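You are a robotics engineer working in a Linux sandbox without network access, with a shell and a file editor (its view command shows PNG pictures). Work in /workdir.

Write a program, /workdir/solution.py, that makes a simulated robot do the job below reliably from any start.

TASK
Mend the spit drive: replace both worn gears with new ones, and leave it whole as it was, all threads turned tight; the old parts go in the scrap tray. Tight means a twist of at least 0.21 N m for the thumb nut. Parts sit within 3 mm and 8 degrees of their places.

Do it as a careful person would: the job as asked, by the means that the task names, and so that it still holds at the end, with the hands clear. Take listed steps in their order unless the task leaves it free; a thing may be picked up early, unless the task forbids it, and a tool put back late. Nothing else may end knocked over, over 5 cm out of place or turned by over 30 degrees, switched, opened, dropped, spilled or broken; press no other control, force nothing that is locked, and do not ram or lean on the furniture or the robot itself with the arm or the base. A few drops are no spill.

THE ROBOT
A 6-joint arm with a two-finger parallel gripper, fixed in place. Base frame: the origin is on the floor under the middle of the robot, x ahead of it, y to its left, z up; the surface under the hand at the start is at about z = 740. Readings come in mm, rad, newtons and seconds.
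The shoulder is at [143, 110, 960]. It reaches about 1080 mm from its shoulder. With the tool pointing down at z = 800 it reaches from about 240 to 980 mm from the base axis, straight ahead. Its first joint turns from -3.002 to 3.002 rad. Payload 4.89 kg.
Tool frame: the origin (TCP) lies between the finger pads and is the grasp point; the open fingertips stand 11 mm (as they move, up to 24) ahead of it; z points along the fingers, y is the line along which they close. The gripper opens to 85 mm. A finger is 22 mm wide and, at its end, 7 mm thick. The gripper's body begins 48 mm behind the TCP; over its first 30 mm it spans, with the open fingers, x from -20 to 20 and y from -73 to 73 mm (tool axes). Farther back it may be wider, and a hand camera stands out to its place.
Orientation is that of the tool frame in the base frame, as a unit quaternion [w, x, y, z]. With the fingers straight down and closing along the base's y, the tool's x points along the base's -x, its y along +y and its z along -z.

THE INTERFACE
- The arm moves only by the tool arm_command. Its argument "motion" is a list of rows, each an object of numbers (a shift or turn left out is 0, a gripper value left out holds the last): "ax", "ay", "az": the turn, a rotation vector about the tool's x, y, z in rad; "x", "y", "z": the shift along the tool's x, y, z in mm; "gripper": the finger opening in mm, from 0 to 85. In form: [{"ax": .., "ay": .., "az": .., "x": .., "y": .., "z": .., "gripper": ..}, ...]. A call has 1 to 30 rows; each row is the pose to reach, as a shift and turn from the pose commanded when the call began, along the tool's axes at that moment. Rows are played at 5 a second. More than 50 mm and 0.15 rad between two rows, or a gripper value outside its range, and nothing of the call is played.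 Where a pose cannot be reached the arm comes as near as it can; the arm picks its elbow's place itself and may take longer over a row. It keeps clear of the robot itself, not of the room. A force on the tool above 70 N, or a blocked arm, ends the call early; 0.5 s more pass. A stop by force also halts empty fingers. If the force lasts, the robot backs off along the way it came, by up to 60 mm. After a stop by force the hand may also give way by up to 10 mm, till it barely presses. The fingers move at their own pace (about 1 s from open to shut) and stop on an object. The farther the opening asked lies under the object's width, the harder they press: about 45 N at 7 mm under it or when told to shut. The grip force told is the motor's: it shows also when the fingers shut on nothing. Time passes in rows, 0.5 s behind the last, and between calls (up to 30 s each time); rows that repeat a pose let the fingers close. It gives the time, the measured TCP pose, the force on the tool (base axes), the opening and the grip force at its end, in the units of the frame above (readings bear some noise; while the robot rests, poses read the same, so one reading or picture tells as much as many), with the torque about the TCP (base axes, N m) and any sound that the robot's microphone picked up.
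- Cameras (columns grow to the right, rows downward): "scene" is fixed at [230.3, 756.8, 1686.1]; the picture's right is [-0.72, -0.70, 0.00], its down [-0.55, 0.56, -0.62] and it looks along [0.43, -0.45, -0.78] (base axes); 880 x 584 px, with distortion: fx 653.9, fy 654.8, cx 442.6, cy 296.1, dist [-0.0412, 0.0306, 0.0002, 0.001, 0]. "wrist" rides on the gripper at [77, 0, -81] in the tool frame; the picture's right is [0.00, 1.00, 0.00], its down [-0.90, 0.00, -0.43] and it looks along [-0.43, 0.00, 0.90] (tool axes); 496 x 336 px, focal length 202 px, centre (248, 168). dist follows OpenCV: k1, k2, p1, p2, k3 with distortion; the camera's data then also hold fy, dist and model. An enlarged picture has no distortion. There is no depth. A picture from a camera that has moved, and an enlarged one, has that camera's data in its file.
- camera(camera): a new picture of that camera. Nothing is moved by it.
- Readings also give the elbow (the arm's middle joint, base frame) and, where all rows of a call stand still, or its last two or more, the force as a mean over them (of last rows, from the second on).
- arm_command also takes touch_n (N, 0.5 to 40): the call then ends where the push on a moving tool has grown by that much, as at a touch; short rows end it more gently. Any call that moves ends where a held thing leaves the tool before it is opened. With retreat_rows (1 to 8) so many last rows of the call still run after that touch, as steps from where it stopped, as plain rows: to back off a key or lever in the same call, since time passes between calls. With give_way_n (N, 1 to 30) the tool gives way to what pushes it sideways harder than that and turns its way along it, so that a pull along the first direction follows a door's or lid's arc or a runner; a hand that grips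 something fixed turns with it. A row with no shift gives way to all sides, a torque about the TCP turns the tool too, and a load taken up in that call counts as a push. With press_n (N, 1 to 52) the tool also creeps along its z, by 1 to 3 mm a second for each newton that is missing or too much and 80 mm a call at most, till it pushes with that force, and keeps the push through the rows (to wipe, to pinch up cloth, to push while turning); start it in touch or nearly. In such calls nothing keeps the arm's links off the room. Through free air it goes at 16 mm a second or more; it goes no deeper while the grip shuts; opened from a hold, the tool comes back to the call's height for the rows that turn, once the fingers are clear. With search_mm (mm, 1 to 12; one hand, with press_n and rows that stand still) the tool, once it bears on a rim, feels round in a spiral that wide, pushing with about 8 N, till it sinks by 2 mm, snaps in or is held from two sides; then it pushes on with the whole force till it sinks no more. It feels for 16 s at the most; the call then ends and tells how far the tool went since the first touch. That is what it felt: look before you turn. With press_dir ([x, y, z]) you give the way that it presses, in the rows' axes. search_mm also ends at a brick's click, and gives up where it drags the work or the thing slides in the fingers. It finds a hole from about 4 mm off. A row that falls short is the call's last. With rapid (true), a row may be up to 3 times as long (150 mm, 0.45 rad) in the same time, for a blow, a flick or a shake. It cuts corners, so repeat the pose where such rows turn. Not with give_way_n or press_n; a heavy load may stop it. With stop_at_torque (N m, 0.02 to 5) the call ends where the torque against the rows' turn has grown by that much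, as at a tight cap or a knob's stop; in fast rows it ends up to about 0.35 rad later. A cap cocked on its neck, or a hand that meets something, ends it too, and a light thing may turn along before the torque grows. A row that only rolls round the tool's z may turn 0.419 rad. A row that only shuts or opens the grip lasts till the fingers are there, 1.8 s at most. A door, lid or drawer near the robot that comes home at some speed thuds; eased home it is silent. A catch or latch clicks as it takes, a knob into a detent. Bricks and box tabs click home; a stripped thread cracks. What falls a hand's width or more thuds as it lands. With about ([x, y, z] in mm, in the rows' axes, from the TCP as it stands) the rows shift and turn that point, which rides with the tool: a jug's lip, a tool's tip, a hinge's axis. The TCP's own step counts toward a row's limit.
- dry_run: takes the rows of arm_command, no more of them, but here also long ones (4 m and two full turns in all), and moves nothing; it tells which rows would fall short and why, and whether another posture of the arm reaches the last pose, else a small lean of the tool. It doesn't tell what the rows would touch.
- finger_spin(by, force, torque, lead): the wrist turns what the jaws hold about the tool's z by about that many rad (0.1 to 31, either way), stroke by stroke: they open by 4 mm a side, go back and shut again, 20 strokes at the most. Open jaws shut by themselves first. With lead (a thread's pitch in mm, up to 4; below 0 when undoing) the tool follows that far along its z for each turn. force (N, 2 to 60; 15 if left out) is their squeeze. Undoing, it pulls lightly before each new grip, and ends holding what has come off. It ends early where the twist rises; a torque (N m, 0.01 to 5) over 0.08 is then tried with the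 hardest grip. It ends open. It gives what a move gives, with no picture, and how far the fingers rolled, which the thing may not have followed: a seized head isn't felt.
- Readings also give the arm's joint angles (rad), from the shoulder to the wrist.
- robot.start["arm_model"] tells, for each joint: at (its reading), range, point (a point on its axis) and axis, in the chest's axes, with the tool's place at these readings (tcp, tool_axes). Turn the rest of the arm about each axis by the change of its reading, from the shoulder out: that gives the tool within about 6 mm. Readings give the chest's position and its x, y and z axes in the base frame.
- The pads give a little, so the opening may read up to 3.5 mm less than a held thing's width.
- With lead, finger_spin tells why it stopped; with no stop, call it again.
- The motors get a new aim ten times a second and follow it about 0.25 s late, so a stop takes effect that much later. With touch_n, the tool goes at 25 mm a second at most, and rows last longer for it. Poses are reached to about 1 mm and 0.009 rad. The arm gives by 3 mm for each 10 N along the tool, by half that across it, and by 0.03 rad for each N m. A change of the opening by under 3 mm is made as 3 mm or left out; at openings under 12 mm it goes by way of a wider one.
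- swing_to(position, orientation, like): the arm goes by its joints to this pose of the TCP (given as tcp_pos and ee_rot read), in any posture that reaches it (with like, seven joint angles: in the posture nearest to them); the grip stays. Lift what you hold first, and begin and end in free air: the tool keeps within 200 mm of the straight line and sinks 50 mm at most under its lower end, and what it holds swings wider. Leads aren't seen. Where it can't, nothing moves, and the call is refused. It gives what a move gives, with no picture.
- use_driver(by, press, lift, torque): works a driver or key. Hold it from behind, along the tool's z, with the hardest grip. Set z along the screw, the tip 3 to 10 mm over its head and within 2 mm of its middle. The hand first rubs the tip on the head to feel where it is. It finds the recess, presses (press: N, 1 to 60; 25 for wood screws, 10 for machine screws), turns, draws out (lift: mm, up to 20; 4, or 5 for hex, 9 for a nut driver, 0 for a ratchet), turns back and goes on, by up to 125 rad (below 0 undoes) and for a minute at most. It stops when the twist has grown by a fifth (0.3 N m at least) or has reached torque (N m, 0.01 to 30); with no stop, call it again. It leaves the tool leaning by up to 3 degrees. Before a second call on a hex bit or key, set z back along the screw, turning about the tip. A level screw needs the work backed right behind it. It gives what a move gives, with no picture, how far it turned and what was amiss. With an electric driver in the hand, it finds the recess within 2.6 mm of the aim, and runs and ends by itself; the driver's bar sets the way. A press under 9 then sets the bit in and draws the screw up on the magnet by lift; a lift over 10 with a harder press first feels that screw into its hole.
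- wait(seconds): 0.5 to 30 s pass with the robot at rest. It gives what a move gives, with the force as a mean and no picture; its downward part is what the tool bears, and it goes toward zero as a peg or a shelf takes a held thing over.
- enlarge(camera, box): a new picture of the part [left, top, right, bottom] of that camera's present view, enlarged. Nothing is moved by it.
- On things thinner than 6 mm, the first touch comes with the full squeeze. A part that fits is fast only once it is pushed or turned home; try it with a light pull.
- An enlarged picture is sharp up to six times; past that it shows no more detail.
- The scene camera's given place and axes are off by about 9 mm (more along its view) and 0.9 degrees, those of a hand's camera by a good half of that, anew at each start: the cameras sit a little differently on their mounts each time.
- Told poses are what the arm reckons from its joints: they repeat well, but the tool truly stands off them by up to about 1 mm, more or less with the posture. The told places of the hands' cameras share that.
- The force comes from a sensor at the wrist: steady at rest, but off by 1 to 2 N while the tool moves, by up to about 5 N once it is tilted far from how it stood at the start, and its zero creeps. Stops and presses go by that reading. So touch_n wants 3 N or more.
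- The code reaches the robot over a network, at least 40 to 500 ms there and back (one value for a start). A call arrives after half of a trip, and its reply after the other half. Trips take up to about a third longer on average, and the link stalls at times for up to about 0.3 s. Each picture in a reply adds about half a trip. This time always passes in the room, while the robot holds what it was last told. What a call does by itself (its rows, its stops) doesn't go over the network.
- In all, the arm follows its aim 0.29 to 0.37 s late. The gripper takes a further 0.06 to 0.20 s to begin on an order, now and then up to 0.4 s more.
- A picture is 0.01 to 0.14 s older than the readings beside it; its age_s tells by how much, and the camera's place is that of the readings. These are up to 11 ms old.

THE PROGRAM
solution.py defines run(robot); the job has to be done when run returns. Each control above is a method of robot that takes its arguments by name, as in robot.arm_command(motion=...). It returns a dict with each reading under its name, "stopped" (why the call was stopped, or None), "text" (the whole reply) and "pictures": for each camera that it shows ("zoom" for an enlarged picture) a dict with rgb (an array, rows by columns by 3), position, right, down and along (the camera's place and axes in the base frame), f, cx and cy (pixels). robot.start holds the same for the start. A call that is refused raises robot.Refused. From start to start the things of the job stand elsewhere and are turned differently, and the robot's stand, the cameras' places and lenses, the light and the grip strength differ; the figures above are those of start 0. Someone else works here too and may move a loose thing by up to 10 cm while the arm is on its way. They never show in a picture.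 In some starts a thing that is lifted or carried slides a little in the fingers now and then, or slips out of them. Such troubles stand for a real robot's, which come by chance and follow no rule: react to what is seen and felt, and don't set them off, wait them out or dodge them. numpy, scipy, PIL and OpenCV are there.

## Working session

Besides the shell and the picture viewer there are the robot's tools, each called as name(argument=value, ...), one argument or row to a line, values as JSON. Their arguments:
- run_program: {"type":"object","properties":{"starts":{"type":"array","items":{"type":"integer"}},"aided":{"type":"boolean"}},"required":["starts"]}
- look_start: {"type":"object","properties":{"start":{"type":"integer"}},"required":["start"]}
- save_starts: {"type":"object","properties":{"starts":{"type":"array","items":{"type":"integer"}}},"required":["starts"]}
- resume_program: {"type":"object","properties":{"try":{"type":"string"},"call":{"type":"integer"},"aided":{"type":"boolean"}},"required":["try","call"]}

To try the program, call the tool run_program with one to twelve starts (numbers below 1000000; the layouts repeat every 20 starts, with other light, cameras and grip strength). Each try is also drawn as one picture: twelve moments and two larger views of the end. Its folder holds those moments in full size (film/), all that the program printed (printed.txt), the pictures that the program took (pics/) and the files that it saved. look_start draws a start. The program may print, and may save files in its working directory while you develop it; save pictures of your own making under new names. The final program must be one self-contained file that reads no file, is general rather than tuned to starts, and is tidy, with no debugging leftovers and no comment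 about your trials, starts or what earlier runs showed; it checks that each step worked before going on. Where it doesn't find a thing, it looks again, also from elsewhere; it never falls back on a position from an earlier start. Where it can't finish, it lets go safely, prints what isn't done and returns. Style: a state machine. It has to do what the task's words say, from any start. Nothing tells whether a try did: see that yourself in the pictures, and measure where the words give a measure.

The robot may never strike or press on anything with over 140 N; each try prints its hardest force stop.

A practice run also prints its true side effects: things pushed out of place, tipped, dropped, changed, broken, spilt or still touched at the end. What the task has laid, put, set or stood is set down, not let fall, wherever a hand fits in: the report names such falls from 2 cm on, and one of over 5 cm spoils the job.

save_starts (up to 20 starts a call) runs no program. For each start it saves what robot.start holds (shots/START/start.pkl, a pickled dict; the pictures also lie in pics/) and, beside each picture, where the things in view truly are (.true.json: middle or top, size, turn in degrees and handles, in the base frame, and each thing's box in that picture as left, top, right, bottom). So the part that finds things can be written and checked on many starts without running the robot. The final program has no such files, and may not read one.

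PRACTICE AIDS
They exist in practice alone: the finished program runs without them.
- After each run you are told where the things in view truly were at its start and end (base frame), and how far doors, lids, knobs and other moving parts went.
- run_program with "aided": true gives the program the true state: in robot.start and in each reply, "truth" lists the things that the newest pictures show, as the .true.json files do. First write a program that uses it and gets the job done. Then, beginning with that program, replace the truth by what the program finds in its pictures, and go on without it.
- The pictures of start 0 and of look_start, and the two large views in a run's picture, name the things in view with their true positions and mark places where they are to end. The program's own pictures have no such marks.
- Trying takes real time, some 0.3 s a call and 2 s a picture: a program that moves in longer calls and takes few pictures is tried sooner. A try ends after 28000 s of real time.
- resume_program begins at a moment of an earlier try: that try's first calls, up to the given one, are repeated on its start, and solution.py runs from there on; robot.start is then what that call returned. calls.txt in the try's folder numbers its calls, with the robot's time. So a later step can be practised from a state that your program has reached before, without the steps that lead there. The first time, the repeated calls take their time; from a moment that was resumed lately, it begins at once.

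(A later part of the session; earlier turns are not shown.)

```bash
cd /workdir; cat src/d_arm.py src/e_bench.py
```

```text
# ---------------------------------------------------------------------------- the arm

DOWN = Pose(R=np.diag([-1.0, 1.0, -1.0]))
CAMERA_SEAT = at(77, 0, -81, pitch=-25.5) @ at(yaw=90)      # the wrist camera in the tool frame
WRIST_PICTURE = np.array([496, 336])
NEAREST = 295           # how near the wrist may come to the first joint's axis
MOST_TURN = 112.5       # how far the hand may turn to either side of the heading that it faces


def hand_at(point, yaw, lean=0):
    """The tool pointing down, its camera trailing on the heading yaw, its fingers tipped ahead by lean."""
    return at(*point, yaw=yaw, pitch=-lean) @ DOWN


def hand_yaw(tool):
    return (tool @ DOWN).yaw


def backed(tool, distance):
    return tool @ at(z=-distance)


def fingertip(opening):
    """How far the fingertips stand ahead of the TCP."""
    return np.interp(opening, (16, 30, 45, 85), (24.6, 23.8, 21.9, 11.1))


def finger_boxes(opening):
    """Boxes (low corner, high corner) round the fingers and their links, in the tool frame."""
    tip, half = fingertip(opening), opening / 2
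    boxes = [((-11.5, half - 0.3, tip - 38), (11.5, half + 8, tip)),
             ((-11.5, half + 5, tip - 45), (11.5, half + 15, tip - 13)),
             ((-19, half + 2, -38), (19, half / 2 + 42, tip - 36)),
             ((-20, half / 2 + 8, -80), (20, 73, -38))]
    return boxes + [((low[0], -high[1], low[2]), (high[0], -low[1], high[2])) for low, high in boxes]


def finger_solids(tool, opening):
    return [prism(rectangle(*np.subtract(high, low)[:2], *np.add(high, low)[:2] / 2), low[2], high[2]).placed(tool)
            for low, high in finger_boxes(opening)]


@functools.lru_cache(maxsize=64)
def hand_points(opening, fine=False):
    """Points all over the fingers, the camera and the wrist, in the tool frame; if fine, dense on the fingertips."""
    points = [lifted(ring(44, 10), z) for z in range(-260, -79, 45)]
    for low, high in finger_boxes(opening) + [((45, -25, -125), (105, 25, -58))]:
        spacing = 5 if fine and high[2] > -5 else 16
        ticks = [np.linspace(a, b, 2 + int((b - a) / spacing)) for a, b in zip(low, high)]
        points.append(np.array(list(itertools.product(*ticks))))
    return np.vstack(points)


class Arm:
    """The robot's moves and readings. It keeps track of the commanded pose, which rows start from."""

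    def __init__(self, robot):
        self.robot = robot
        self.facing = 0         # the heading about which the hand turns to either side
        self.read(robot.start)
        self.aim = self.tool
        points = np.array(robot.start["arm_model"]["point"]) + robot.start["chest position"]
        sideways = np.array(robot.start["arm_model"]["axis"][1])
        upper, fore = (np.linalg.norm(np.cross(link, sideways)) for link in np.diff(points[2:5], axis=0))
        tcp = np.array(robot.start["arm_model"]["tcp"]) + robot.start["chest position"]
        self.shoulder, self.span = points[0], upper + fore
        self.offset = (points[5] - points[0]) @ sideways
        self.wrist = np.linalg.norm(np.cross(points[6] - points[5], robot.start["arm_model"]["axis"][6]))
        self.hand = np.linalg.norm(np.cross(tcp - points[5], robot.start["arm_model"]["axis"][5]))

    def read(self, reply):
        self.tool = Pose(reply["tcp_pos"], Rotation.from_quat(np.roll(reply["ee_rot"], -1)).as_matrix())
        self.width, self.text, self.stopped = reply["grip_width"], reply["text"], reply["stopped"]
        self.swing, self.push, self.squeeze = np.degrees(reply["joint angles"][0]), reply["wrist_force"][2], reply["grip_force"]

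    def spare_reach(self, tool):
        """How far a pose lies within the arm's reach, on the far side or on the near one."""
        knuckle = tool((0, 0, -self.hand)) - self.shoulder
        out = np.sqrt(max(knuckle[:2] @ knuckle[:2] - self.offset ** 2, 1))
        plane = at(yaw=heading(knuckle) - np.degrees(np.arctan2(self.offset, out))).R
        link = unit(np.cross(tool.R[:, 2], plane[:, 1]))
        stretch = np.linalg.norm(plane @ (out, 0, knuckle[2]) - self.wrist * link)
        return min(self.span - stretch, np.linalg.norm(knuckle[:2]) - NEAREST)

    def within_reach(self, tool):
        """The pose, drawn toward the middle of the arm's range until it is reached with ease."""
        middle = self.shoulder[:2] + 0.7 * self.span * unit((tool.p - self.shoulder)[:2])
        poses = [tool.shifted(*share * (middle - tool.p[:2])) for share in np.linspace(0, 1, 40)]
        return next((pose for pose in poses if self.spare_reach(pose) > 15), poses[-1])

    def reaches(self, *poses):
        """Whether the arm would get to the last pose by way of the others, as it is now posed."""
        return "fall short" not in self.robot.dry_run(motion=self.rows(poses))["text"]

    def turn_range(self):
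        """The headings that the hand may take: within its last joint's range, the camera off the far side."""
        swing = self.facing + wrap(self.swing - self.facing)
        return max(self.facing - MOST_TURN, swing - 165), min(self.facing + MOST_TURN, swing + 165)

    def between(self, start, end, step):
        """Poses from start to end, the hand turning by way of the side that it faces."""
        angles = np.array([Rotation.from_matrix((pose @ DOWN).R).as_euler("ZYX", degrees=True) for pose in (start, end)])
        angles[:, 0] = self.facing + wrap(angles[:, 0] - self.facing)
        turn = angles[1] - angles[0]
        count = int(np.ceil(max(np.linalg.norm(end.p - start.p) / step, np.abs(turn).sum() / 8, 1)))
        return [at(*start.p + k / count * (end.p - start.p), *angles[0] + k / count * turn) @ DOWN
                for k in range(1, count + 1)]

    def play(self, rows, end, **options):
        """Sends rows that end at a pose; tells whether they ran through."""
        start = self.aim
        self.read(self.robot.arm_command(motion=rows, **options))
        self.aim = self.tool if self.stopped or "out of reach" in self.text else end
        if "out of reach" in self.text:
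            raise Setback("a pose was out of reach")
        if not self.stopped:
            return True
        if "by as much as was asked" in self.stopped:
            way = unit(end.p - start.p)
            self.aim = Pose(start.p + way * ((self.tool.p - start.p) @ way), start.R)
        elif "torque" not in self.stopped:
            raise Setback("the held part slipped out" if "left the tool" in self.stopped else "the arm was blocked")
        return False

    def rows(self, poses, opening=None):
        shifts = [self.aim.inverse() @ pose for pose in poses]
        fingers = {} if opening is None else {"gripper": float(opening)}
        return [dict(zip(("x", "y", "z", "ax", "ay", "az"), np.r_[shift.p, Rotation.from_matrix(shift.R).as_rotvec()].tolist()),
                     **fingers) for shift in shifts]

    def follow(self, poses, opening=None, **options):
        batches = [poses[first:first + 22] for first in range(0, len(poses), 22)]
        return all(self.play(self.rows(batch, opening), batch[-1], **options) for batch in batches)

    def move(self, *targets, step=40, opening=None):
        """Goes through free air by way of the targets, and trims the tracked pose by the reading."""
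        poses = []
        for start, end in zip((self.aim,) + targets, targets):
            poses += self.between(start, end, step) + [end]
        self.follow(poses, opening)
        error = np.r_[self.tool.p - self.aim.p, Rotation.from_matrix(self.tool.R @ self.aim.R.T).as_rotvec()]
        self.aim = self.aim.nudged(error * (0.8 if np.linalg.norm(error[:3]) > 1.5 else 0.3))

    def feel(self, target, force, slow=0, creep=1.5):
        """Goes straight to the target, creeping over the last stretch; tells whether it met something."""
        way = target.p - self.aim.p
        near = target.shifted(*-unit(way) * min(slow, np.linalg.norm(way)))
        poses = self.between(self.aim, near, 5) + (self.between(near, target, creep) if slow else [])
        return not self.follow(poses, touch_n=force)

    def grip(self, opening):
        self.play([{"gripper": float(opening)}], self.aim)

    def roll_rows(self, angle, sink, step=23):
        count = int(np.ceil(max(abs(angle) / step, abs(sink) / 0.55, 1)))
        return [{"az": float(np.radians(angle) * k / count), "z": float(sink * k / count)} for k in range(1, count + 1)]

    def roll(self, angle, sink=0, step=23, **options):
        """Turns the tool clockwise about its axis while it sinks; tells whether it ran through."""
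        return self.play(self.roll_rows(angle, sink, step), self.aim @ at(z=sink, yaw=angle), **options)

    def regrip(self, yaw, height, opening):
        """Opens the upright hand, rolls it to a heading and height, and shuts it again."""
        angle = wrap(hand_yaw(self.aim) - self.facing) - wrap(yaw - self.facing)
        sink = self.aim.p[2] - height
        rows = self.roll_rows(angle, sink)
        rows = [{"gripper": float(opening)}] + rows + [rows[-1], dict(rows[-1], gripper=0.0)]
        self.play(rows, self.aim @ at(z=sink, yaw=angle))

    def tighten(self, torque):
        """Turns what is between the fingers clockwise; tells whether the twist rose to the torque."""
        self.read(self.robot.finger_spin(by=1.2, force=25, torque=torque, lead=PITCH))
        self.aim = self.tool
        return "rose to the torque" in self.text


class Eyes:
    """The two cameras, with what has been learnt of their mounts and colours."""

    def __init__(self, robot, arm):
        self.robot, self.arm = robot, arm
        self.mounts = {"wrist": Pose(), "scene": Pose()}
        self.woods = {"wrist": None, "scene": None}
        self.slack = None       # how far the arm's readings lie off the told place of its camera

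    def scene(self):
        picture = self.robot.camera(camera="scene")["pictures"]["scene"]
        return View(picture, self.mounts["scene"], self.woods["scene"], finger_solids(self.arm.tool, self.arm.width))

    def wrist(self, point=None, radius=None):
        """A picture from the hand: the whole view, or enlarged to a radius about a point."""
        frame = None if point is None else self.frame(point, radius)
        if frame is None:
            picture = self.robot.camera(camera="wrist")["pictures"]["wrist"]
        else:
            picture = self.robot.enlarge(camera="wrist", box=frame)["pictures"]["zoom"]
        tool = told_pose(picture) @ CAMERA_SEAT.inverse()
        slack = self.arm.tool.p - tool.p
        self.slack = slack if self.slack is None else self.slack + 0.2 * (slack - self.slack)
        tool = tool.shifted(*self.slack)
        view = View(dict(picture, position=picture["position"] + self.slack), self.mounts["wrist"],
                    self.woods["wrist"], finger_solids(tool, self.arm.width))
        view.tool = tool
        return view

    def frame(self, point, radius):
        """The part of the hand's picture that shows a radius about a point; None if that is most of it."""
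        lens = self.robot.start["pictures"]["wrist"]
        local = (self.arm.tool @ CAMERA_SEAT @ self.mounts["wrist"]).inverse()(point)
        half = WRIST_PICTURE / 2 * max(lens["f"] * radius / max(local[2], 1) / (WRIST_PICTURE[1] / 2), 1 / 6)
        if half[1] > 0.45 * WRIST_PICTURE[1]:
            return None
        middle = np.clip(local[:2] / local[2] * lens["f"] + (lens["cx"], lens["cy"]), half, WRIST_PICTURE - half)
        return [int(round(edge)) for edge in np.r_[middle - half, middle + half]]


# ---------------------------------------------------------------------------- planning

HOVER = 45              # how far back from its grip the hand looks at a part
PLAY = 14               # how much wider than a part the fingers open
TIGHT_PLAY = 9          # the same for a part that has fallen among other things
MOST_LEAN = 62          # how far off the vertical the hand may point
CAMERA_LEAN = 37        # the same with its camera underneath
PINCHES = ((0, 9), (0, 5), (5, 5), (-5, 5), (8, 3), (-8, 3))    # places on a pad: across it, and back from its tip


def awkwardness(up):
    """By how much the hand leans too far, given the vertical in the axes of a hand that points down."""
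    return np.maximum(angle_between(up, UP) - MOST_LEAN, 0) + np.maximum(90 - CAMERA_LEAN - angle_between(up, (1, 0, 0)), 0)


class Bench:
    """What is known of the table and the things on it, and the grips, places and ways planned from that."""

    def __init__(self, arm):
        self.arm = arm
        self.table = TABLE
        self.drive = None       # the drive's frame
        self.front = None       # the same place, with the robot toward -y
        self.views = []         # pictures of the table as it was found
        self.leaflet = self.tray = self.crank = self.cover = self.held = None
        self.nuts, self.worn, self.new = [], [], []
        self.blocked = []       # places on the table that turned out not to be free
        self.pinched = []       # the tool's poses in earlier tries at tumbled parts
        self.chance = np.random.default_rng(0)

    def set_drive(self, drive):
        self.drive = drive.level().at_height(self.table)
        behind = self.drive.inverse()(self.arm.shoulder)[1] > 0
        self.front = self.drive @ at(yaw=180 * behind)
        self.arm.facing = wrap(self.front.yaw + 90)

    def parts(self):
        return [part for part in [self.crank, self.cover] + self.nuts + self.worn + self.new if part]

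    def obstacles(self, but=None, fine=False):
        solids = placed(DRIVE_DETAIL if fine else DRIVE_BULK, self.drive)
        solids += placed(LEAFLET_BULK, self.leaflet) if self.leaflet else []
        solids += placed(TRAY_DETAIL if fine else TRAY_BULK, self.tray) if self.tray else []
        return solids + [solid for part in self.parts() if part not in (but, self.held) and not part.lost for solid in part.bulk()]

    def table_top(self, rise=0):
        return Solid(UP[None], np.array([self.table + rise]))

    def over(self, x, y, z):
        """The hand, square and pointing down, over a place in front of the drive."""
        return self.arm.within_reach(hand_at(self.front((x, y, z)), self.arm.facing))

    def mounted(self, part, pose=None):
        """Whether a part is on its pin, stud or shafts, though maybe not all the way down."""
        pose = pose or part.pose
        return part.seat is not None and apart(pose, part.seat) < 6 and pose.tilt < 15

    def seated(self, part):
        square = part.model.round or abs(wrap(part.pose.yaw - part.seat.yaw)) < 6
        return apart(part.pose, part.seat) < 2.5 and part.pose.p[2] < part.seat.p[2] + 1.8 and part.pose.tilt < 5 and square

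    def in_tray(self, part):
        x, y, z = self.tray.inverse()(part.pose(part.model.middle))
        return abs(x) < 58 and abs(y) < 43 and z < 28

    def stands(self, part):
        """Whether a part can be taken by its usual grip: from its place in the drive, or upright from the table."""
        model, mounted = part.model, self.mounted(part)
        if not mounted and (angle_between(model.upright, part.pose.R[2]) > (4 if model.round else 8) or model.lowest(part.pose) > self.table + 3):
            return False
        tool = self.plan_grip(part)
        if not model.round and abs(wrap(hand_yaw(part.seat @ part.pose.inverse() @ tool) - self.arm.facing)) > 100:
            return False
        return mounted or (self.room(tool, model.width + PLAY, self.obstacles(part)) > 2 and self.arm.spare_reach(tool) > 0)

    def resting(self, model, pose):
        """How a part stands on the table at a pose's place and heading."""
        standing = at(*pose.p, pose.yaw) @ Pose(R=turn_between(model.upright, UP))
        return standing.shifted(z=self.table - model.lowest(standing))

    def room(self, tool, opening, solids, fine=False):
        """How near the open hand comes to the solids on its way in to a pose."""
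        points = hand_points(opening, fine)
        return clearance(np.vstack([backed(tool, way)(points) for way in (0, 20, HOVER)]), solids)

    def plan_way(self, target, opening):
        """The lowest clear route for the hand, and what it holds, to a pose."""
        arm, solids = self.arm, self.obstacles() + [self.table_top()]
        points = hand_points(round(opening))
        if self.held:
            points = np.vstack([points, self.held.grip(self.held.model.surface)])
        need = min(10, clearance(arm.aim(points), solids) - 1, clearance(target(points), solids) - 1)

        def room(route):
            poses = [pose for leg in zip((arm.aim,) + route, route) for pose in arm.between(*leg, 25)]
            return min(clearance(np.vstack([pose(points) for pose in poses]), solids),
                       min(arm.spare_reach(pose) for pose in poses) + 10)

        heights = max(arm.aim.p[2], target.p[2]) + np.array([0, 20, 45, 80, 130])
        detour = self.over(0, -120, 130)
        routes = [(target,)] + [(arm.aim.at_height(z), target.at_height(z), target) for z in heights]
        routes += [(arm.aim.at_height(z), detour.at_height(z), target.at_height(z), target) for z in heights]
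        return next((route for route in routes if room(route) >= need), None) or max(routes, key=room)

    def plan_grip(self, part, yaw=None):
        """The tool's pose for a part's usual grip: clear of its neighbours, leaning only to gain reach."""
        model, facing = part.model, self.arm.facing

        def tool_at(yaw, lean):
            slant = np.sin(np.radians(lean))
            tips = part.pose @ at(*model.grip, yaw - part.pose.yaw) @ at(11 * slant, 0, 11 * slant)
            return backed(tips @ hand_at((0, 0, 0), 0, lean), fingertip(model.width))

        if not model.round:
            return tool_at(facing + wrap(part.pose.yaw + 90 - facing, 180), 0)
        if yaw is not None or self.mounted(part):
            return tool_at(facing if yaw is None else yaw, 0)
        solids = self.obstacles(part)

        def cost(option):
            tool = tool_at(*option)
            spare = min(self.arm.spare_reach(tool.shifted(z=z)) for z in (0, HOVER))
            return (20 * max(0, 12 - self.room(tool, model.width + PLAY, solids)) + 30 * max(0, 10 - spare)
                    + option[1] + abs(option[0] - facing) / 10)

        if cost((facing, 0)) == 0:
            return tool_at(facing, 0)
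        return tool_at(*min(itertools.product(facing + np.arange(-90, 91, 15), range(0, CAMERA_LEAN, 6)), key=cost))

    def pinches(self, part):
        """All the ways to pinch a part as it lies: their cost, its pose in the tool frame, and its width there."""
        model = part.model
        for (frame, width, cost), approach in itertools.product(model.holds, range(0, 360, 10)):
            pads = frame @ hand_at((0, 0, 0), 0, approach)
            hand = part.pose @ pads @ DOWN
            if awkwardness(hand.R[2]) > 0 or abs(wrap(hand.yaw - self.arm.facing)) > MOST_TURN:
                continue
            fingers = finger_solids(Pose(), width + 3) + finger_solids(Pose(), width + TIGHT_PLAY)
            for across, depth in PINCHES:
                grip = (pads @ at(across, 0, depth - fingertip(width))).inverse()
                body = grip(model.points)
                if body[:, 2].min() > -42 and clearance(body, fingers) > 0.5:
                    yield cost + hand.tilt / 2 + 3 * abs(across) + 3 * (9 - depth), grip, width

    def plan_rescue(self, part):
        """The tool's pose and the width for picking up a tumbled part so that it can be set down nearer upright."""
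        solids, options = self.obstacles(part, fine=True) + [self.table_top(-1.3)], []
        for cost, grip, width in self.pinches(part):
            rest_cost, regrips, _ = self.plan_rest(part, grip, width)
            futile = regrips > 0 and regrips >= part.model.nearest_rest(part.pose)[1]
            tool = part.pose @ grip.inverse()
            tries = sum(np.linalg.norm(tool.p - other.p) < 15 and (tool.R * other.R).sum(axis=0).min() > 0.9 for other in self.pinched)
            options.append((cost + rest_cost + 150 * futile + 120 * tries + self.chance.uniform(0, 15), tool, width))
        best, least = None, np.inf
        for cost, tool, width in sorted(options, key=lambda option: option[0]):
            if cost >= least:
                break
            if min(self.arm.spare_reach(pose) for pose in (tool, backed(tool, HOVER), tool.shifted(z=60))) > 5:
                room = self.room(tool, width + TIGHT_PLAY, solids, fine=True)
                cost += 25 * max(0, 3.5 - room) + 150 * max(0, -room)
                if cost < least and room > -3 and self.arm.reaches(self.over(0, -120, 130), tool):
                    best, least = (tool, width), cost
        if best is None:
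            raise Setback(f"the {part.name} cannot be reached")
        return best

    def plan_rest(self, part, grip, width):
        """The best way to set down a part held so: its cost, the regrips still to go, and its pose over the origin."""
        model, facing, held = part.model, self.arm.facing, DOWN @ grip
        ups, regrips, leeways = (np.repeat(column, 4, axis=0) for column in zip(*model.rests))
        ups = ups @ held.R.T
        tipping = np.minimum(leeways * np.tile(np.linspace(0, 1, 4), len(model.rests)), angle_between(ups, UP))
        leans = angle_between(ups, UP) - tipping
        ups = np.column_stack([unit(ups[:, :2]) * np.sin(np.radians(leans))[:, None], np.cos(np.radians(leans))])
        falls = (held(model.points) @ ups.T).min(axis=0) - (DOWN(hand_points(width + PLAY)) @ ups.T).min(axis=0)
        costs = 100 * regrips + 1.5 * tipping + leans / 2 + 50 * awkwardness(ups) + 15 * np.maximum(falls + 1, 0)
        best = costs.argmin()
        hand = Pose(R=turn_between(ups[best], UP))
        wanted = 0 if model.round or regrips[best] else wrap(hand.yaw + part.seat.yaw - (hand @ held).yaw - facing)
        pose = at(yaw=facing + np.clip(wanted, -95, 95) - hand.yaw) @ hand @ held
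        return costs[best] + max(0, abs(wanted) - 90), regrips[best], Pose((0, 0, pose.p[2] - model.lowest(pose)), pose.R)

    def free_spot(self, part, taken=()):
        """The nearest pose on bare table for the part as it is held, with room for the hand and to grip the others."""
        model, hand = part.model, hand_points(part.width + PLAY)
        solids = self.obstacles(part) + self.blocked + list(taken)
        gears = [solid for gear in self.new if gear is not part for solid in gear.bulk()]
        _, regrips, attitude = self.plan_rest(part, part.grip, part.width)
        start = self.front.inverse()(part.pose.p)
        places = itertools.product(range(-380, 381, 20), range(-310, -60, 20), (0, -25, 25, -55, 55))
        places = sorted(places, key=lambda place: np.hypot(*place[:2] - start[:2]) + 4 * abs(place[2]) + 2 * max(0, -240 - place[1]))
        for margin in (110, 70, 35, 15)[0 if regrips else 2:]:
            for x, y, turn in places:
                pose = at(*self.front((x, y, 0)), turn) @ attitude
                tool, body = pose @ part.grip.inverse(), pose(model.surface)
                if (clearance(body, solids) > margin and clearance(body, gears) > min(1.5 * margin, margin + 20)
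                        and self.arm.spare_reach(hand_at(pose(model.grip) + 90 * UP, 0)) > max(40, margin)
                        and min(self.arm.spare_reach(tool), self.arm.spare_reach(backed(tool, HOVER))) > 20
                        and abs(wrap(hand_yaw(tool) - self.arm.facing)) < MOST_TURN and clearance(tool(hand), solids) > 10
                        and self.bare(pose, model) and self.arm.reaches(self.over(0, -120, 130), tool)):
                    return pose
        raise Setback(f"there is no room to set the {part.name} down")

    def wood(self, points):
        """For each point, whether it showed as bare table at the outset."""
        return np.max([view.has("wood", points) for view in self.views], axis=0)

    def bare(self, pose, model):
        return self.wood(lifted(pose(np.vstack([model.surface, model.surround]))[:, :2], self.table)).mean() > 0.97

    def tray_spot(self, gear):
        """Where a worn gear is to stand in the tray, clear of the other one."""
        others = [other.pose(other.model.middle) for other in self.worn if other is not gear and self.in_tray(other)]
        places = [self.tray((side * x, y, TRAY_FLOOR)) for x, y in ((27, 0), (38, 20), (38, -20)) for side in (1, -1)]
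        place = max(places, key=lambda place: min([47] + [np.linalg.norm((place - other)[:2]) for other in others]))
        return at(*place, (self.arm.aim @ gear.grip).yaw)
```

```bash
cd /workdir; cat src/f_worker.py
```

```text
# ---------------------------------------------------------------------------- looking and handling

TIGHT = 0.45            # N m for the thumb nuts, well over the 0.21 that they need
LOOKOUTS = ((-230, -150), (170, -150), (-30, -270), (-400, -80), (350, -80), (-80, -30))


class Worker(Bench):
    """The skills that the job is made of. Each checks its own work and raises Setback if that failed."""

    def __init__(self, robot):
        super().__init__(Arm(robot))
        self.robot = robot
        self.eyes = Eyes(robot, self.arm)

    # ------------------------------------------------------------------ looking

    def overview(self, x, y):
        tool = self.over(x, y, 285)
        self.arm.move(self.arm.aim.at_height(max(self.arm.aim.p[2], tool.p[2])), tool, opening=85)
        return self.eyes.wrist()

    def look_from(self, point, height, turn=0, opening=None):
        """Brings the hand over a point, so far above the table."""
        self.travel(self.arm.within_reach(hand_at((*point[:2], self.table + height), self.arm.facing + turn)), opening)

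    def align_scene(self, views):
        """Corrects the scene camera's pose so that it sees the drive where it is."""
        seen = next(filter(None, (sight_drive(view, self.drive, 60) for view in views)), self.drive)
        self.eyes.mounts["scene"] = views[0].told.inverse() @ self.drive @ seen.inverse() @ views[0].told
        self.eyes.woods["scene"] = views[0].wood
        for view in views:
            view.camera = view.told @ self.eyes.mounts["scene"]

    def sight_leaflet(self):
        starts = [seen.pose.at_height(self.table) for view in self.views[-3:]
                  for seen in sightings(view, LEAFLET, self.front @ at(y=220), 350, 10, 25, UPRIGHT, keep=2)]
        best = max((refine(self.views, LEAFLET, pose, FLAT, 8) for pose in starts), key=lambda seen: seen.fit, default=None)
        return best.pose if best and best.good(0.3, 0.2) else None

    def on_table(self, views, model, step, fit, around=None, span=620):
        """The poses in which the views show such a thing standing on the table, the surest first."""
        found = []
        for view in views:
            for seen in sightings(view, model, around or self.front, span, step, keep=4):
                amid_wood = view.has("wood", seen.pose(model.surround)).mean()
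                if seen.good(fit, 0.5) and amid_wood > 0.25 and self.arm.spare_reach(hand_at(seen.pose.p, 0)) > -250:
                    found.append((seen.fit * seen.shown + 0.3 * amid_wood + 0.3 * bool(view.tool), seen.pose))
        poses = []
        for _, pose in sorted(found, key=lambda entry: -entry[0]):
            if all(apart(pose, other) > 1.5 * model.radius for other in poses):
                poses.append(pose)
        return poses

    def sight_tray(self):
        for height in (150, 280):
            self.look_from(self.tray.p, height)
            poses = self.on_table([self.eyes.wrist()], TRAY, 4, 0.5, self.tray, 170)
            if poses:
                carried = at(*poses[0].p, self.tray.yaw + wrap(poses[0].yaw - self.tray.yaw, 180))
                for gear in self.worn:
                    if gear is not self.held and self.in_tray(gear):
                        gear.pose = carried @ self.tray.inverse() @ gear.pose
                self.tray = carried
                return
        raise Setback("the tray does not show")

    def possible(self, part, pose):
        """Whether a part may lie at a pose, for all that is known to be elsewhere."""
        return self.mounted(part, pose) or clearance(pose(part.model.middle), self.obstacles(part, fine=True)) > 0

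    def accept(self, part, seen, fit):
        if seen.good(fit, 0.25) and self.possible(part, seen.pose):
            part.pose, part.lost = seen.pose, False
            return True
        return False

    def inspect(self, part, span=12):
        """Takes a close picture of a part from where the hand is; tells whether it shows there."""
        model = part.model
        view = self.eyes.wrist(part.pose(model.middle), 1.15 * model.radius + span)
        freedom = (10, 10, 10, 5, 5, 30) if part.off and self.mounted(part) else (30, 30, 1, 4, 4, 30) if model is CRANK else FLAT
        seen = sightings(view, model, part.pose, span, 1 + model.radius / 60, 6 if model is COVER else 25, freedom, keep=2)
        return bool(seen) and self.accept(part, seen[0], 0.45)

    def examine(self, part, point):
        """Looks closely at a point from two sides; tells whether the part lies there, whichever way up."""
        model, views, guesses = part.model, [], []
        nearby = [solid for solid in self.obstacles(part, fine=True) if solid.distance(point) < 2 * model.radius + 20]
        height = max(110, point[2] - self.table + 75) + model.radius * (1 if model is COVER else 0.5)
        for turn in (20, -20) if model is COVER else self.chance.permutation((38, -38)) + self.chance.uniform(-30, 30):
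            self.look_from(point, height, turn, 85)
            views.append(self.eyes.wrist(point, np.linalg.norm(model.surface - model.heart, axis=1).max() + 25))
            views[-1].blinds += nearby
            if model.round:
                views[-1].lift_shadows()
            if not guesses:
                starts = views[0].search_cover(part.pose.yaw) if model is COVER else views[0].search_attitudes(model, point, 25)
                fits = [refine(views, model, pose, LOOSE, 3.5) for pose in starts]
                guesses = distinct(model, [seen for seen in fits if self.possible(part, seen.pose)], 6)
                if not guesses or not guesses[0].good(0.4, 0.15):
                    return False
        seen = fit_anyhow(views, model, [guess.pose for guess in guesses], self.table)
        if model.lowest(seen.pose) < self.table + 2:
            seen.pose = seen.pose.shifted(z=self.table - model.lowest(seen.pose))
        borne = clearance(seen.pose(model.points), nearby + [self.table_top()]) < 6
        coloured = max(view.colour_shares(model, seen.pose)[0] for view in views) > 0.5
        return borne and coloured and self.accept(part, seen, 0.52 if model.round else 0.48)

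    def spots(self, view, part):
        """Points at which a picture shows a patch of a part's colour that nothing known explains, the likeliest first."""
        model, eye, cell = part.model, view.camera.p, 4
        ticks = np.arange(-440, 441, cell)
        grid = lifted(np.stack(np.meshgrid(ticks, ticks), axis=-1).reshape(-1, 2) + eye[:2], self.table + 10)

        def blurred(values, width):
            return cv2.GaussianBlur(values.astype(np.float32).reshape(len(ticks), -1), (0, 0), width / cell).ravel()

        def hidden(solids, margin):
            return np.any([solid.hides(grid, eye, -margin) for solid in solids] + [np.zeros(len(grid))], axis=0)

        others = [other for other in self.parts() if other not in (part, self.cover) and not other.lost]
        alike = [solid for other in others if other.model is model or part not in self.new + self.worn for solid in other.bulk()]
        known = hidden(alike, 4) | hidden(placed(LEAFLET_BULK, self.leaflet) if self.leaflet else [], 12)
        bulk = hidden(placed(DRIVE_BULK[::2], self.drive) + placed(TRAY_BULK, self.tray), 4)
        on_table = blurred(blurred(self.wood(grid - 10 * UP), 40) > 0.1, 40) > 0.95
        patches = cv2.morphologyEx(view.colours[model.probes[0][0]], cv2.MORPH_OPEN, np.ones((3, 3)))
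        tint = sample(patches, view.project(grid)) * view.shows(grid) * ~known
        tint *= np.where(bulk, 1 if model is WORN_GEAR else 0.6, on_table)
        size = max(6, 0.6 * model.probes[0][1].std(axis=0).max())
        scores = blurred(tint, size) - 0.9 * blurred(tint, 3.5 * size)
        scores *= 0.45 + 0.55 * np.exp(-(np.linalg.norm((grid - part.pose.p)[:, :2], axis=1) / 130) ** 2)
        points, solids = [], self.obstacles(part, fine=True) + [self.table_top()]
        while len(points) < 3 and scores.max() > 0.12:
            peak = grid[scores.argmax()]
            scores[np.linalg.norm(grid - peak, axis=1) < 20 + model.radius] = 0
            ray = peak + np.arange(90, -1, -3)[:, None] * unit(eye - peak)
            points.append(ray[np.argmax(np.min([solid.distance(ray) for solid in solids], axis=0) < 10.5)])
        return points

    def hunt(self, part):
        """Looks for a part round its last place, then all over the table."""
        model, tried = part.model, []
        for point, height in [(part.pose.p, 170 + 0.7 * model.radius)] + [(self.front((*place, 0)), 285) for place in LOOKOUTS]:
            self.look_from(point, height, opening=85)
            view = self.eyes.wrist()
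            standing = self.on_table([view], model, 3, 0.55, self.resting(model, at(*point)), 400) if model.round else []
            spots = [pose(model.heart) for pose in standing] + self.spots(view, part)
            for spot in spots[:1] + spots:
                often = sum(np.linalg.norm(spot - other) < 20 for other in tried) > 2 * (spot is spots[0])
                if not often and clearance(spot, self.obstacles(part, fine=True)) > 0 and self.arm.spare_reach(hand_at(spot, 0)) > -200:
                    tried.append(spot)
                    if self.examine(part, spot):
                        return
        raise Setback(f"the {part.name} is nowhere to be seen")

    def locate(self, part):
        """Brings the open hand over a part and measures its pose; hunts for it and sets it upright if need be."""
        misses = 0
        for _ in range(10):
            if part.lost:
                self.hunt(part)
            if part in self.worn and self.in_tray(part):
                if part.aside:
                    return
                part.aside = True       # having fallen in, it is taken up once more to be set down properly
            if not self.stands(part) or misses > 2 and not self.mounted(part):
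                self.set_upright(part)
                misses = 0
                continue
            before = part.pose = part.pose if self.mounted(part) else self.resting(part.model, part.pose)
            self.travel(backed(self.plan_grip(part), HOVER), part.model.width + PLAY)
            part.lost = not self.inspect(part)
            if not part.lost and apart(before, part.pose) < 8:
                return
            misses += part.lost
        raise Setback(f"the {part.name} does not get to stand in view")

    def sight_held(self, part):
        """Measures how a part sits in the fingers."""
        model = part.model
        view = self.eyes.wrist((self.arm.tool @ part.grip)(model.middle), 1.15 * model.radius + 6)
        seen = sightings(view, model, view.tool @ part.grip, 4, 1, 3 if model is COVER else 15, FREE, keep=2)
        if not seen or not seen[0].good(0.5, 0.15):
            raise Setback(f"the {part.name} has shifted in the fingers")
        part.grip = view.tool.inverse() @ seen[0].pose

    def confirm_seated(self, part):
        part.pose = part.seat
        part.lost = not self.inspect(part, 6)
        if part.lost or not self.seated(part):
            raise Setback(f"the {part.name} does not sit in its place")

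    def meshing_phase(self, pin):
        """The heading of an idler's teeth that suits both spit gears next to a pin; turns one if they differ."""
        along = self.drive.inverse()(pin.p)[0]
        for _ in range(3):
            self.look_from(pin.p, 110, opening=45)
            view, spits = self.eyes.wrist(pin.p, 52), []
            for x in sorted(SPITS, key=lambda x: abs(x - along))[:2]:
                seen = sightings(view, SPIT_GEAR, self.drive @ at(x, 0, GEAR_SEAT), 2, 1, keep=1)
                if not seen or not seen[0].good(0.5):
                    raise Setback("a spit gear does not show")
                spits.append(seen[0].pose)
            spits.sort(key=lambda spit: -abs(wrap(spit.yaw - self.drive.yaw, 22.5)))
            phases = [15 - wrap(spit.yaw - self.drive.yaw, 22.5) * 16 / 12 for spit in spits]
            mismatch = wrap(phases[0] - phases[1], 30)
            if abs(mismatch) < 6:
                return self.drive.yaw + phases[1] + mismatch / 2
            self.turn_spit(spits[0], mismatch * 12 / 16)
        raise Setback("the spit gears' teeth do not line up")

    # ------------------------------------------------------------------ picking and placing

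    def travel(self, target, opening=None):
        self.arm.move(*self.plan_way(target, max(self.arm.width, opening or 0)), opening=opening)
        if self.held:
            self.confirm_hold(self.held)

    def grasp(self, part, tool=None, width=None):
        """Moves the open fingers in round a part and shuts them; by its usual grip unless another is given."""
        tool, part.width = tool or self.plan_grip(part), width or part.model.width
        self.arm.move(backed(tool, HOVER), backed(tool, 24), step=15)
        if self.arm.feel(tool, 6, slow=12 if width else 0) and np.linalg.norm(self.arm.aim.p - tool.p) > 2.5:
            raise Setback(f"the fingers met something on their way to the {part.name}")
        self.arm.grip(0)
        part.grip = self.arm.aim.inverse() @ part.pose
        if width:
            part.width = np.clip(round(self.arm.width), width - 4, width)
        self.confirm_hold(part)

    def holding(self):
        return self.held is not None and abs(self.arm.width - self.held.width) <= 3

    def confirm_hold(self, part):
        self.held = part
        if not self.holding():
            raise Setback(f"the {part.name} is not in the fingers")

    def lift(self, part, height):
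        """Lifts the held part straight up: gently, except for the crank, whose push fit takes a firm pull."""
        part.off, top = True, self.arm.aim.shifted(z=height)
        if part is self.crank and self.mounted(part):
            self.arm.follow(self.arm.between(self.arm.aim, top, 6))
        elif self.arm.feel(top, 20):
            raise Setback(f"the {part.name} is caught")
        self.confirm_hold(part)

    def fetch(self, part):
        """Picks up a located part with an upright grip; a far one is first set down nearer."""
        for _ in range(2):
            self.grasp(part)
            self.lift(part, 45 if self.mounted(part) else 25)
            if (part.grip.inverse() @ DOWN).tilt < 3:
                return
            self.park(part)
            self.locate(part)
        raise Setback(f"the {part.name} cannot be gripped upright")

    def set_upright(self, part):
        """Picks up a part that has tumbled or is hemmed in, and sets it down upright or a step nearer to that."""
        tool, width = self.plan_rescue(part)
        self.travel(backed(tool, HOVER), width + TIGHT_PLAY)
        part.lost = True
        self.pinched.append(tool)
        self.grasp(part, tool, width)
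        self.lift(part, 50)
        self.park(part)
        part.lost = True

    def park(self, part):
        """Sets the held part down on the table, keeping a place free for the cover."""
        cover, taken = self.cover, []
        if not cover.off:
            cover.grip, cover.width = self.plan_grip(cover).inverse() @ cover.pose, COVER.width
            taken = placed(COVER.solids, self.free_spot(cover))
        part.pose = self.arm.aim @ part.grip
        for _ in range(3):
            pose = self.free_spot(part, taken)
            if self.set_down(part, pose):
                part.lost = not self.stands(part)
                return
            self.blocked.append(prism(ring(20, 8), 0, 20).placed(at(*pose.p[:2], self.table)))
        raise Setback(f"things are in the way of the {part.name}")

    def put_in_tray(self, gear):
        self.sight_tray()
        if not self.set_down(gear, self.tray_spot(gear)):
            raise Setback("something is in the way in the tray")
        gear.aside = True
        self.sight_tray()
        gear.lost = not self.inspect(gear)
        if gear.lost or not self.in_tray(gear):
            raise Setback("the worn gear does not lie in the tray")

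    def set_down(self, part, pose):
        """Lowers the held part until it stands and lets go; tells whether the way down was free."""
        tool = pose @ part.grip.inverse()
        self.travel(tool.shifted(z=40))
        self.arm.feel(tool.shifted(z=-8), 4, slow=13)
        if self.arm.tool.p[2] > tool.p[2] + 9:
            self.arm.move(tool.shifted(z=50))
            return False
        self.let_go(part)
        part.pose = pose
        return True

    def let_go(self, part):
        part.pose, self.held = self.arm.aim @ part.grip, None
        self.arm.grip(part.width + PLAY)
        self.arm.move(backed(self.arm.aim, HOVER), step=15)

    # ------------------------------------------------------------------ fitting

    def insert(self, part, goal, height, force, short=1.5):
        """Lowers the held part onto its pins from a height, trying about if it stops short of the goal."""
        def tool_for(pose):
            tool = pose @ part.grip.inverse()
            if not part.model.round:
                return tool
            off_square = wrap(hand_yaw(tool) - self.arm.facing)
            return pose @ at(yaw=wrap(off_square, part.model.period) - off_square) @ part.grip.inverse()

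        self.travel(tool_for(goal).shifted(z=height + 8))
        self.sight_held(part)
        self.arm.move(tool_for(goal).shifted(z=height), tool_for(goal).shifted(z=26 if part is self.cover else 18), step=10)
        for x, y, turn in ((0, 0, 0), (0, 0, 4), (0, 0, -4), (1.2, 0, 0), (-1.2, 0, 0), (0, 1.2, 0), (0, -1.2, 0)):
            if turn and part.model is not NEW_GEAR:
                continue
            tool = tool_for(goal) @ part.grip @ at(x, y, 0, turn) @ part.grip.inverse()
            if x or y or turn:
                self.arm.move(tool.at_height(self.arm.aim.p[2] + 4), step=5)
            self.arm.feel(tool.shifted(z=-1.2), force, slow=30, creep=2)
            self.confirm_hold(part)
            if self.arm.tool.p[2] < tool.p[2] + short:
                return
        self.arm.move(tool_for(goal).shifted(z=height + 8), step=10)
        raise Setback(f"the {part.name} does not go down to its place")

    def turn_spit(self, spit, angle):
        """Turns a spit gear anticlockwise by its shaft."""
        shaft = Part("spit gear", SPIT_GEAR, spit, seat=spit)
        self.grasp(shaft)
        self.held = None
        self.arm.roll(-angle, step=3)
        self.let_go(shaft)

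    def nut_grip(self, nut, rise):
        """Where the TCP holds a nut that stands so far above its seat."""
        return nut.seat.p + (0, 0, rise + NUT.grip[2] + fingertip(NUT.width))

    def stroke_from(self, nut, yaw, rise):
        self.arm.regrip(yaw, self.nut_grip(nut, rise)[2], NUT.width + 9)
        if abs(self.arm.width - NUT.width) > 3:
            raise Setback("the thumb nut is not in the fingers")

    def straddle(self, nut):
        """Brings the open fingers round a nut on its stud, centred on the stud."""
        tool = hand_at(self.nut_grip(nut, 3), hand_yaw(self.arm.aim))
        self.arm.grip(NUT.width + PLAY)
        self.arm.move(tool.at_height(max(self.arm.aim.p[2], tool.p[2])), step=15)
        if self.arm.feel(tool, 6):
            raise Setback("the fingers met something over the thumb nut")

    def unscrew(self, nut):
        """Turns a nut back stroke by stroke until a light pull lifts it; ends holding it."""
        turns, nut.width = 5 * nut.off, NUT.width
        self.straddle(nut)
        nut.off = True
        low, high = self.arm.turn_range()
        while turns < 14:
            self.stroke_from(nut, low, min(turns * PITCH, THREAD_START - NUT_SEAT))
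            self.arm.roll(low - high, (low - high) / 360 * PITCH - 0.3)
            turns += (high - low) / 360
            nut.grip = self.arm.aim.inverse() @ nut.seat.shifted(z=min(turns * PITCH, THREAD_START - NUT_SEAT))
            if turns > 5 and not self.arm.feel(self.arm.aim.shifted(z=5), 5, slow=5, creep=1):
                return self.confirm_hold(nut)
        raise Setback("the thumb nut does not come off")

    def screw_on(self, nut):
        """Runs a nut down stroke by stroke, then tightens it."""
        self.straddle(nut)
        low, high = self.arm.turn_range()
        for stroke in range(22):
            self.stroke_from(nut, high, 2)
            step = 23 if (stroke + 1) * (high - low) < 5.7 * 360 else 12
            if self.arm.roll(high - low, (high - low) / 360 * PITCH + 0.7, step, stop_at_torque=0.12):
                continue
            self.stroke_from(nut, self.arm.facing + 30 + wrap(hand_yaw(self.arm.aim) - self.arm.facing - 30, 45), 1)
            tight = self.arm.tighten(TIGHT)
            self.arm.grip(NUT.width + PLAY)
            if tight:
                return self.arm.move(hand_at(self.nut_grip(nut, HOVER), hand_yaw(self.arm.aim)), step=15)
            self.straddle(nut)
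        raise Setback("the thumb nut does not get tight")

    def press_home(self, crank):
        """Pushes on the crank's hub with shut fingers, harder each time, until it snaps in."""
        home = hand_at(crank.seat((0, 0, 18 + fingertip(0))), hand_yaw(self.plan_grip(crank)))
        self.arm.move(home.shifted(z=30), step=15)
        self.arm.grip(0)
        self.arm.move(home.shifted(z=10), step=10)
        for depth in range(6, 27, 4):
            self.arm.follow(self.arm.between(self.arm.aim, home.shifted(z=-depth), 1.5))
            if "snap" in self.arm.text or self.arm.push > 48:
                break
        self.arm.move(home.shifted(z=35), step=10)
        self.arm.grip(CRANK.width + PLAY)

    # ------------------------------------------------------------------ getting out of trouble

    def recover(self):
        """Empties the hand, by setting down what it holds, and lifts it clear."""
        for attempt in range(4):
            try:
                part = self.held
                if self.holding() and attempt >= 2:
                    self.arm.feel(self.arm.aim.at_height(self.table), 4)
                elif self.holding() and not self.arm.feel(self.arm.aim.shifted(z=20), 15):
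                    self.park(part)
                if self.held:
                    part.pose, part.lost, self.held = self.arm.aim @ part.grip, True, None
                if self.arm.squeeze > 5:
                    self.arm.grip(np.clip(self.arm.width + TIGHT_PLAY, 15, 85))
                out = backed(self.arm.aim, 30)
                self.arm.move(out, out.at_height(max(out.p[2], self.table + 130)), step=15)
                return
            except (Setback, self.robot.Refused):
                continue

    def stand_back(self):
        if self.front:
            try:
                self.travel(self.over(0, -200, 260))
            except (Setback, self.robot.Refused) as why:
                print(f"Could not stand back: {why}")
```

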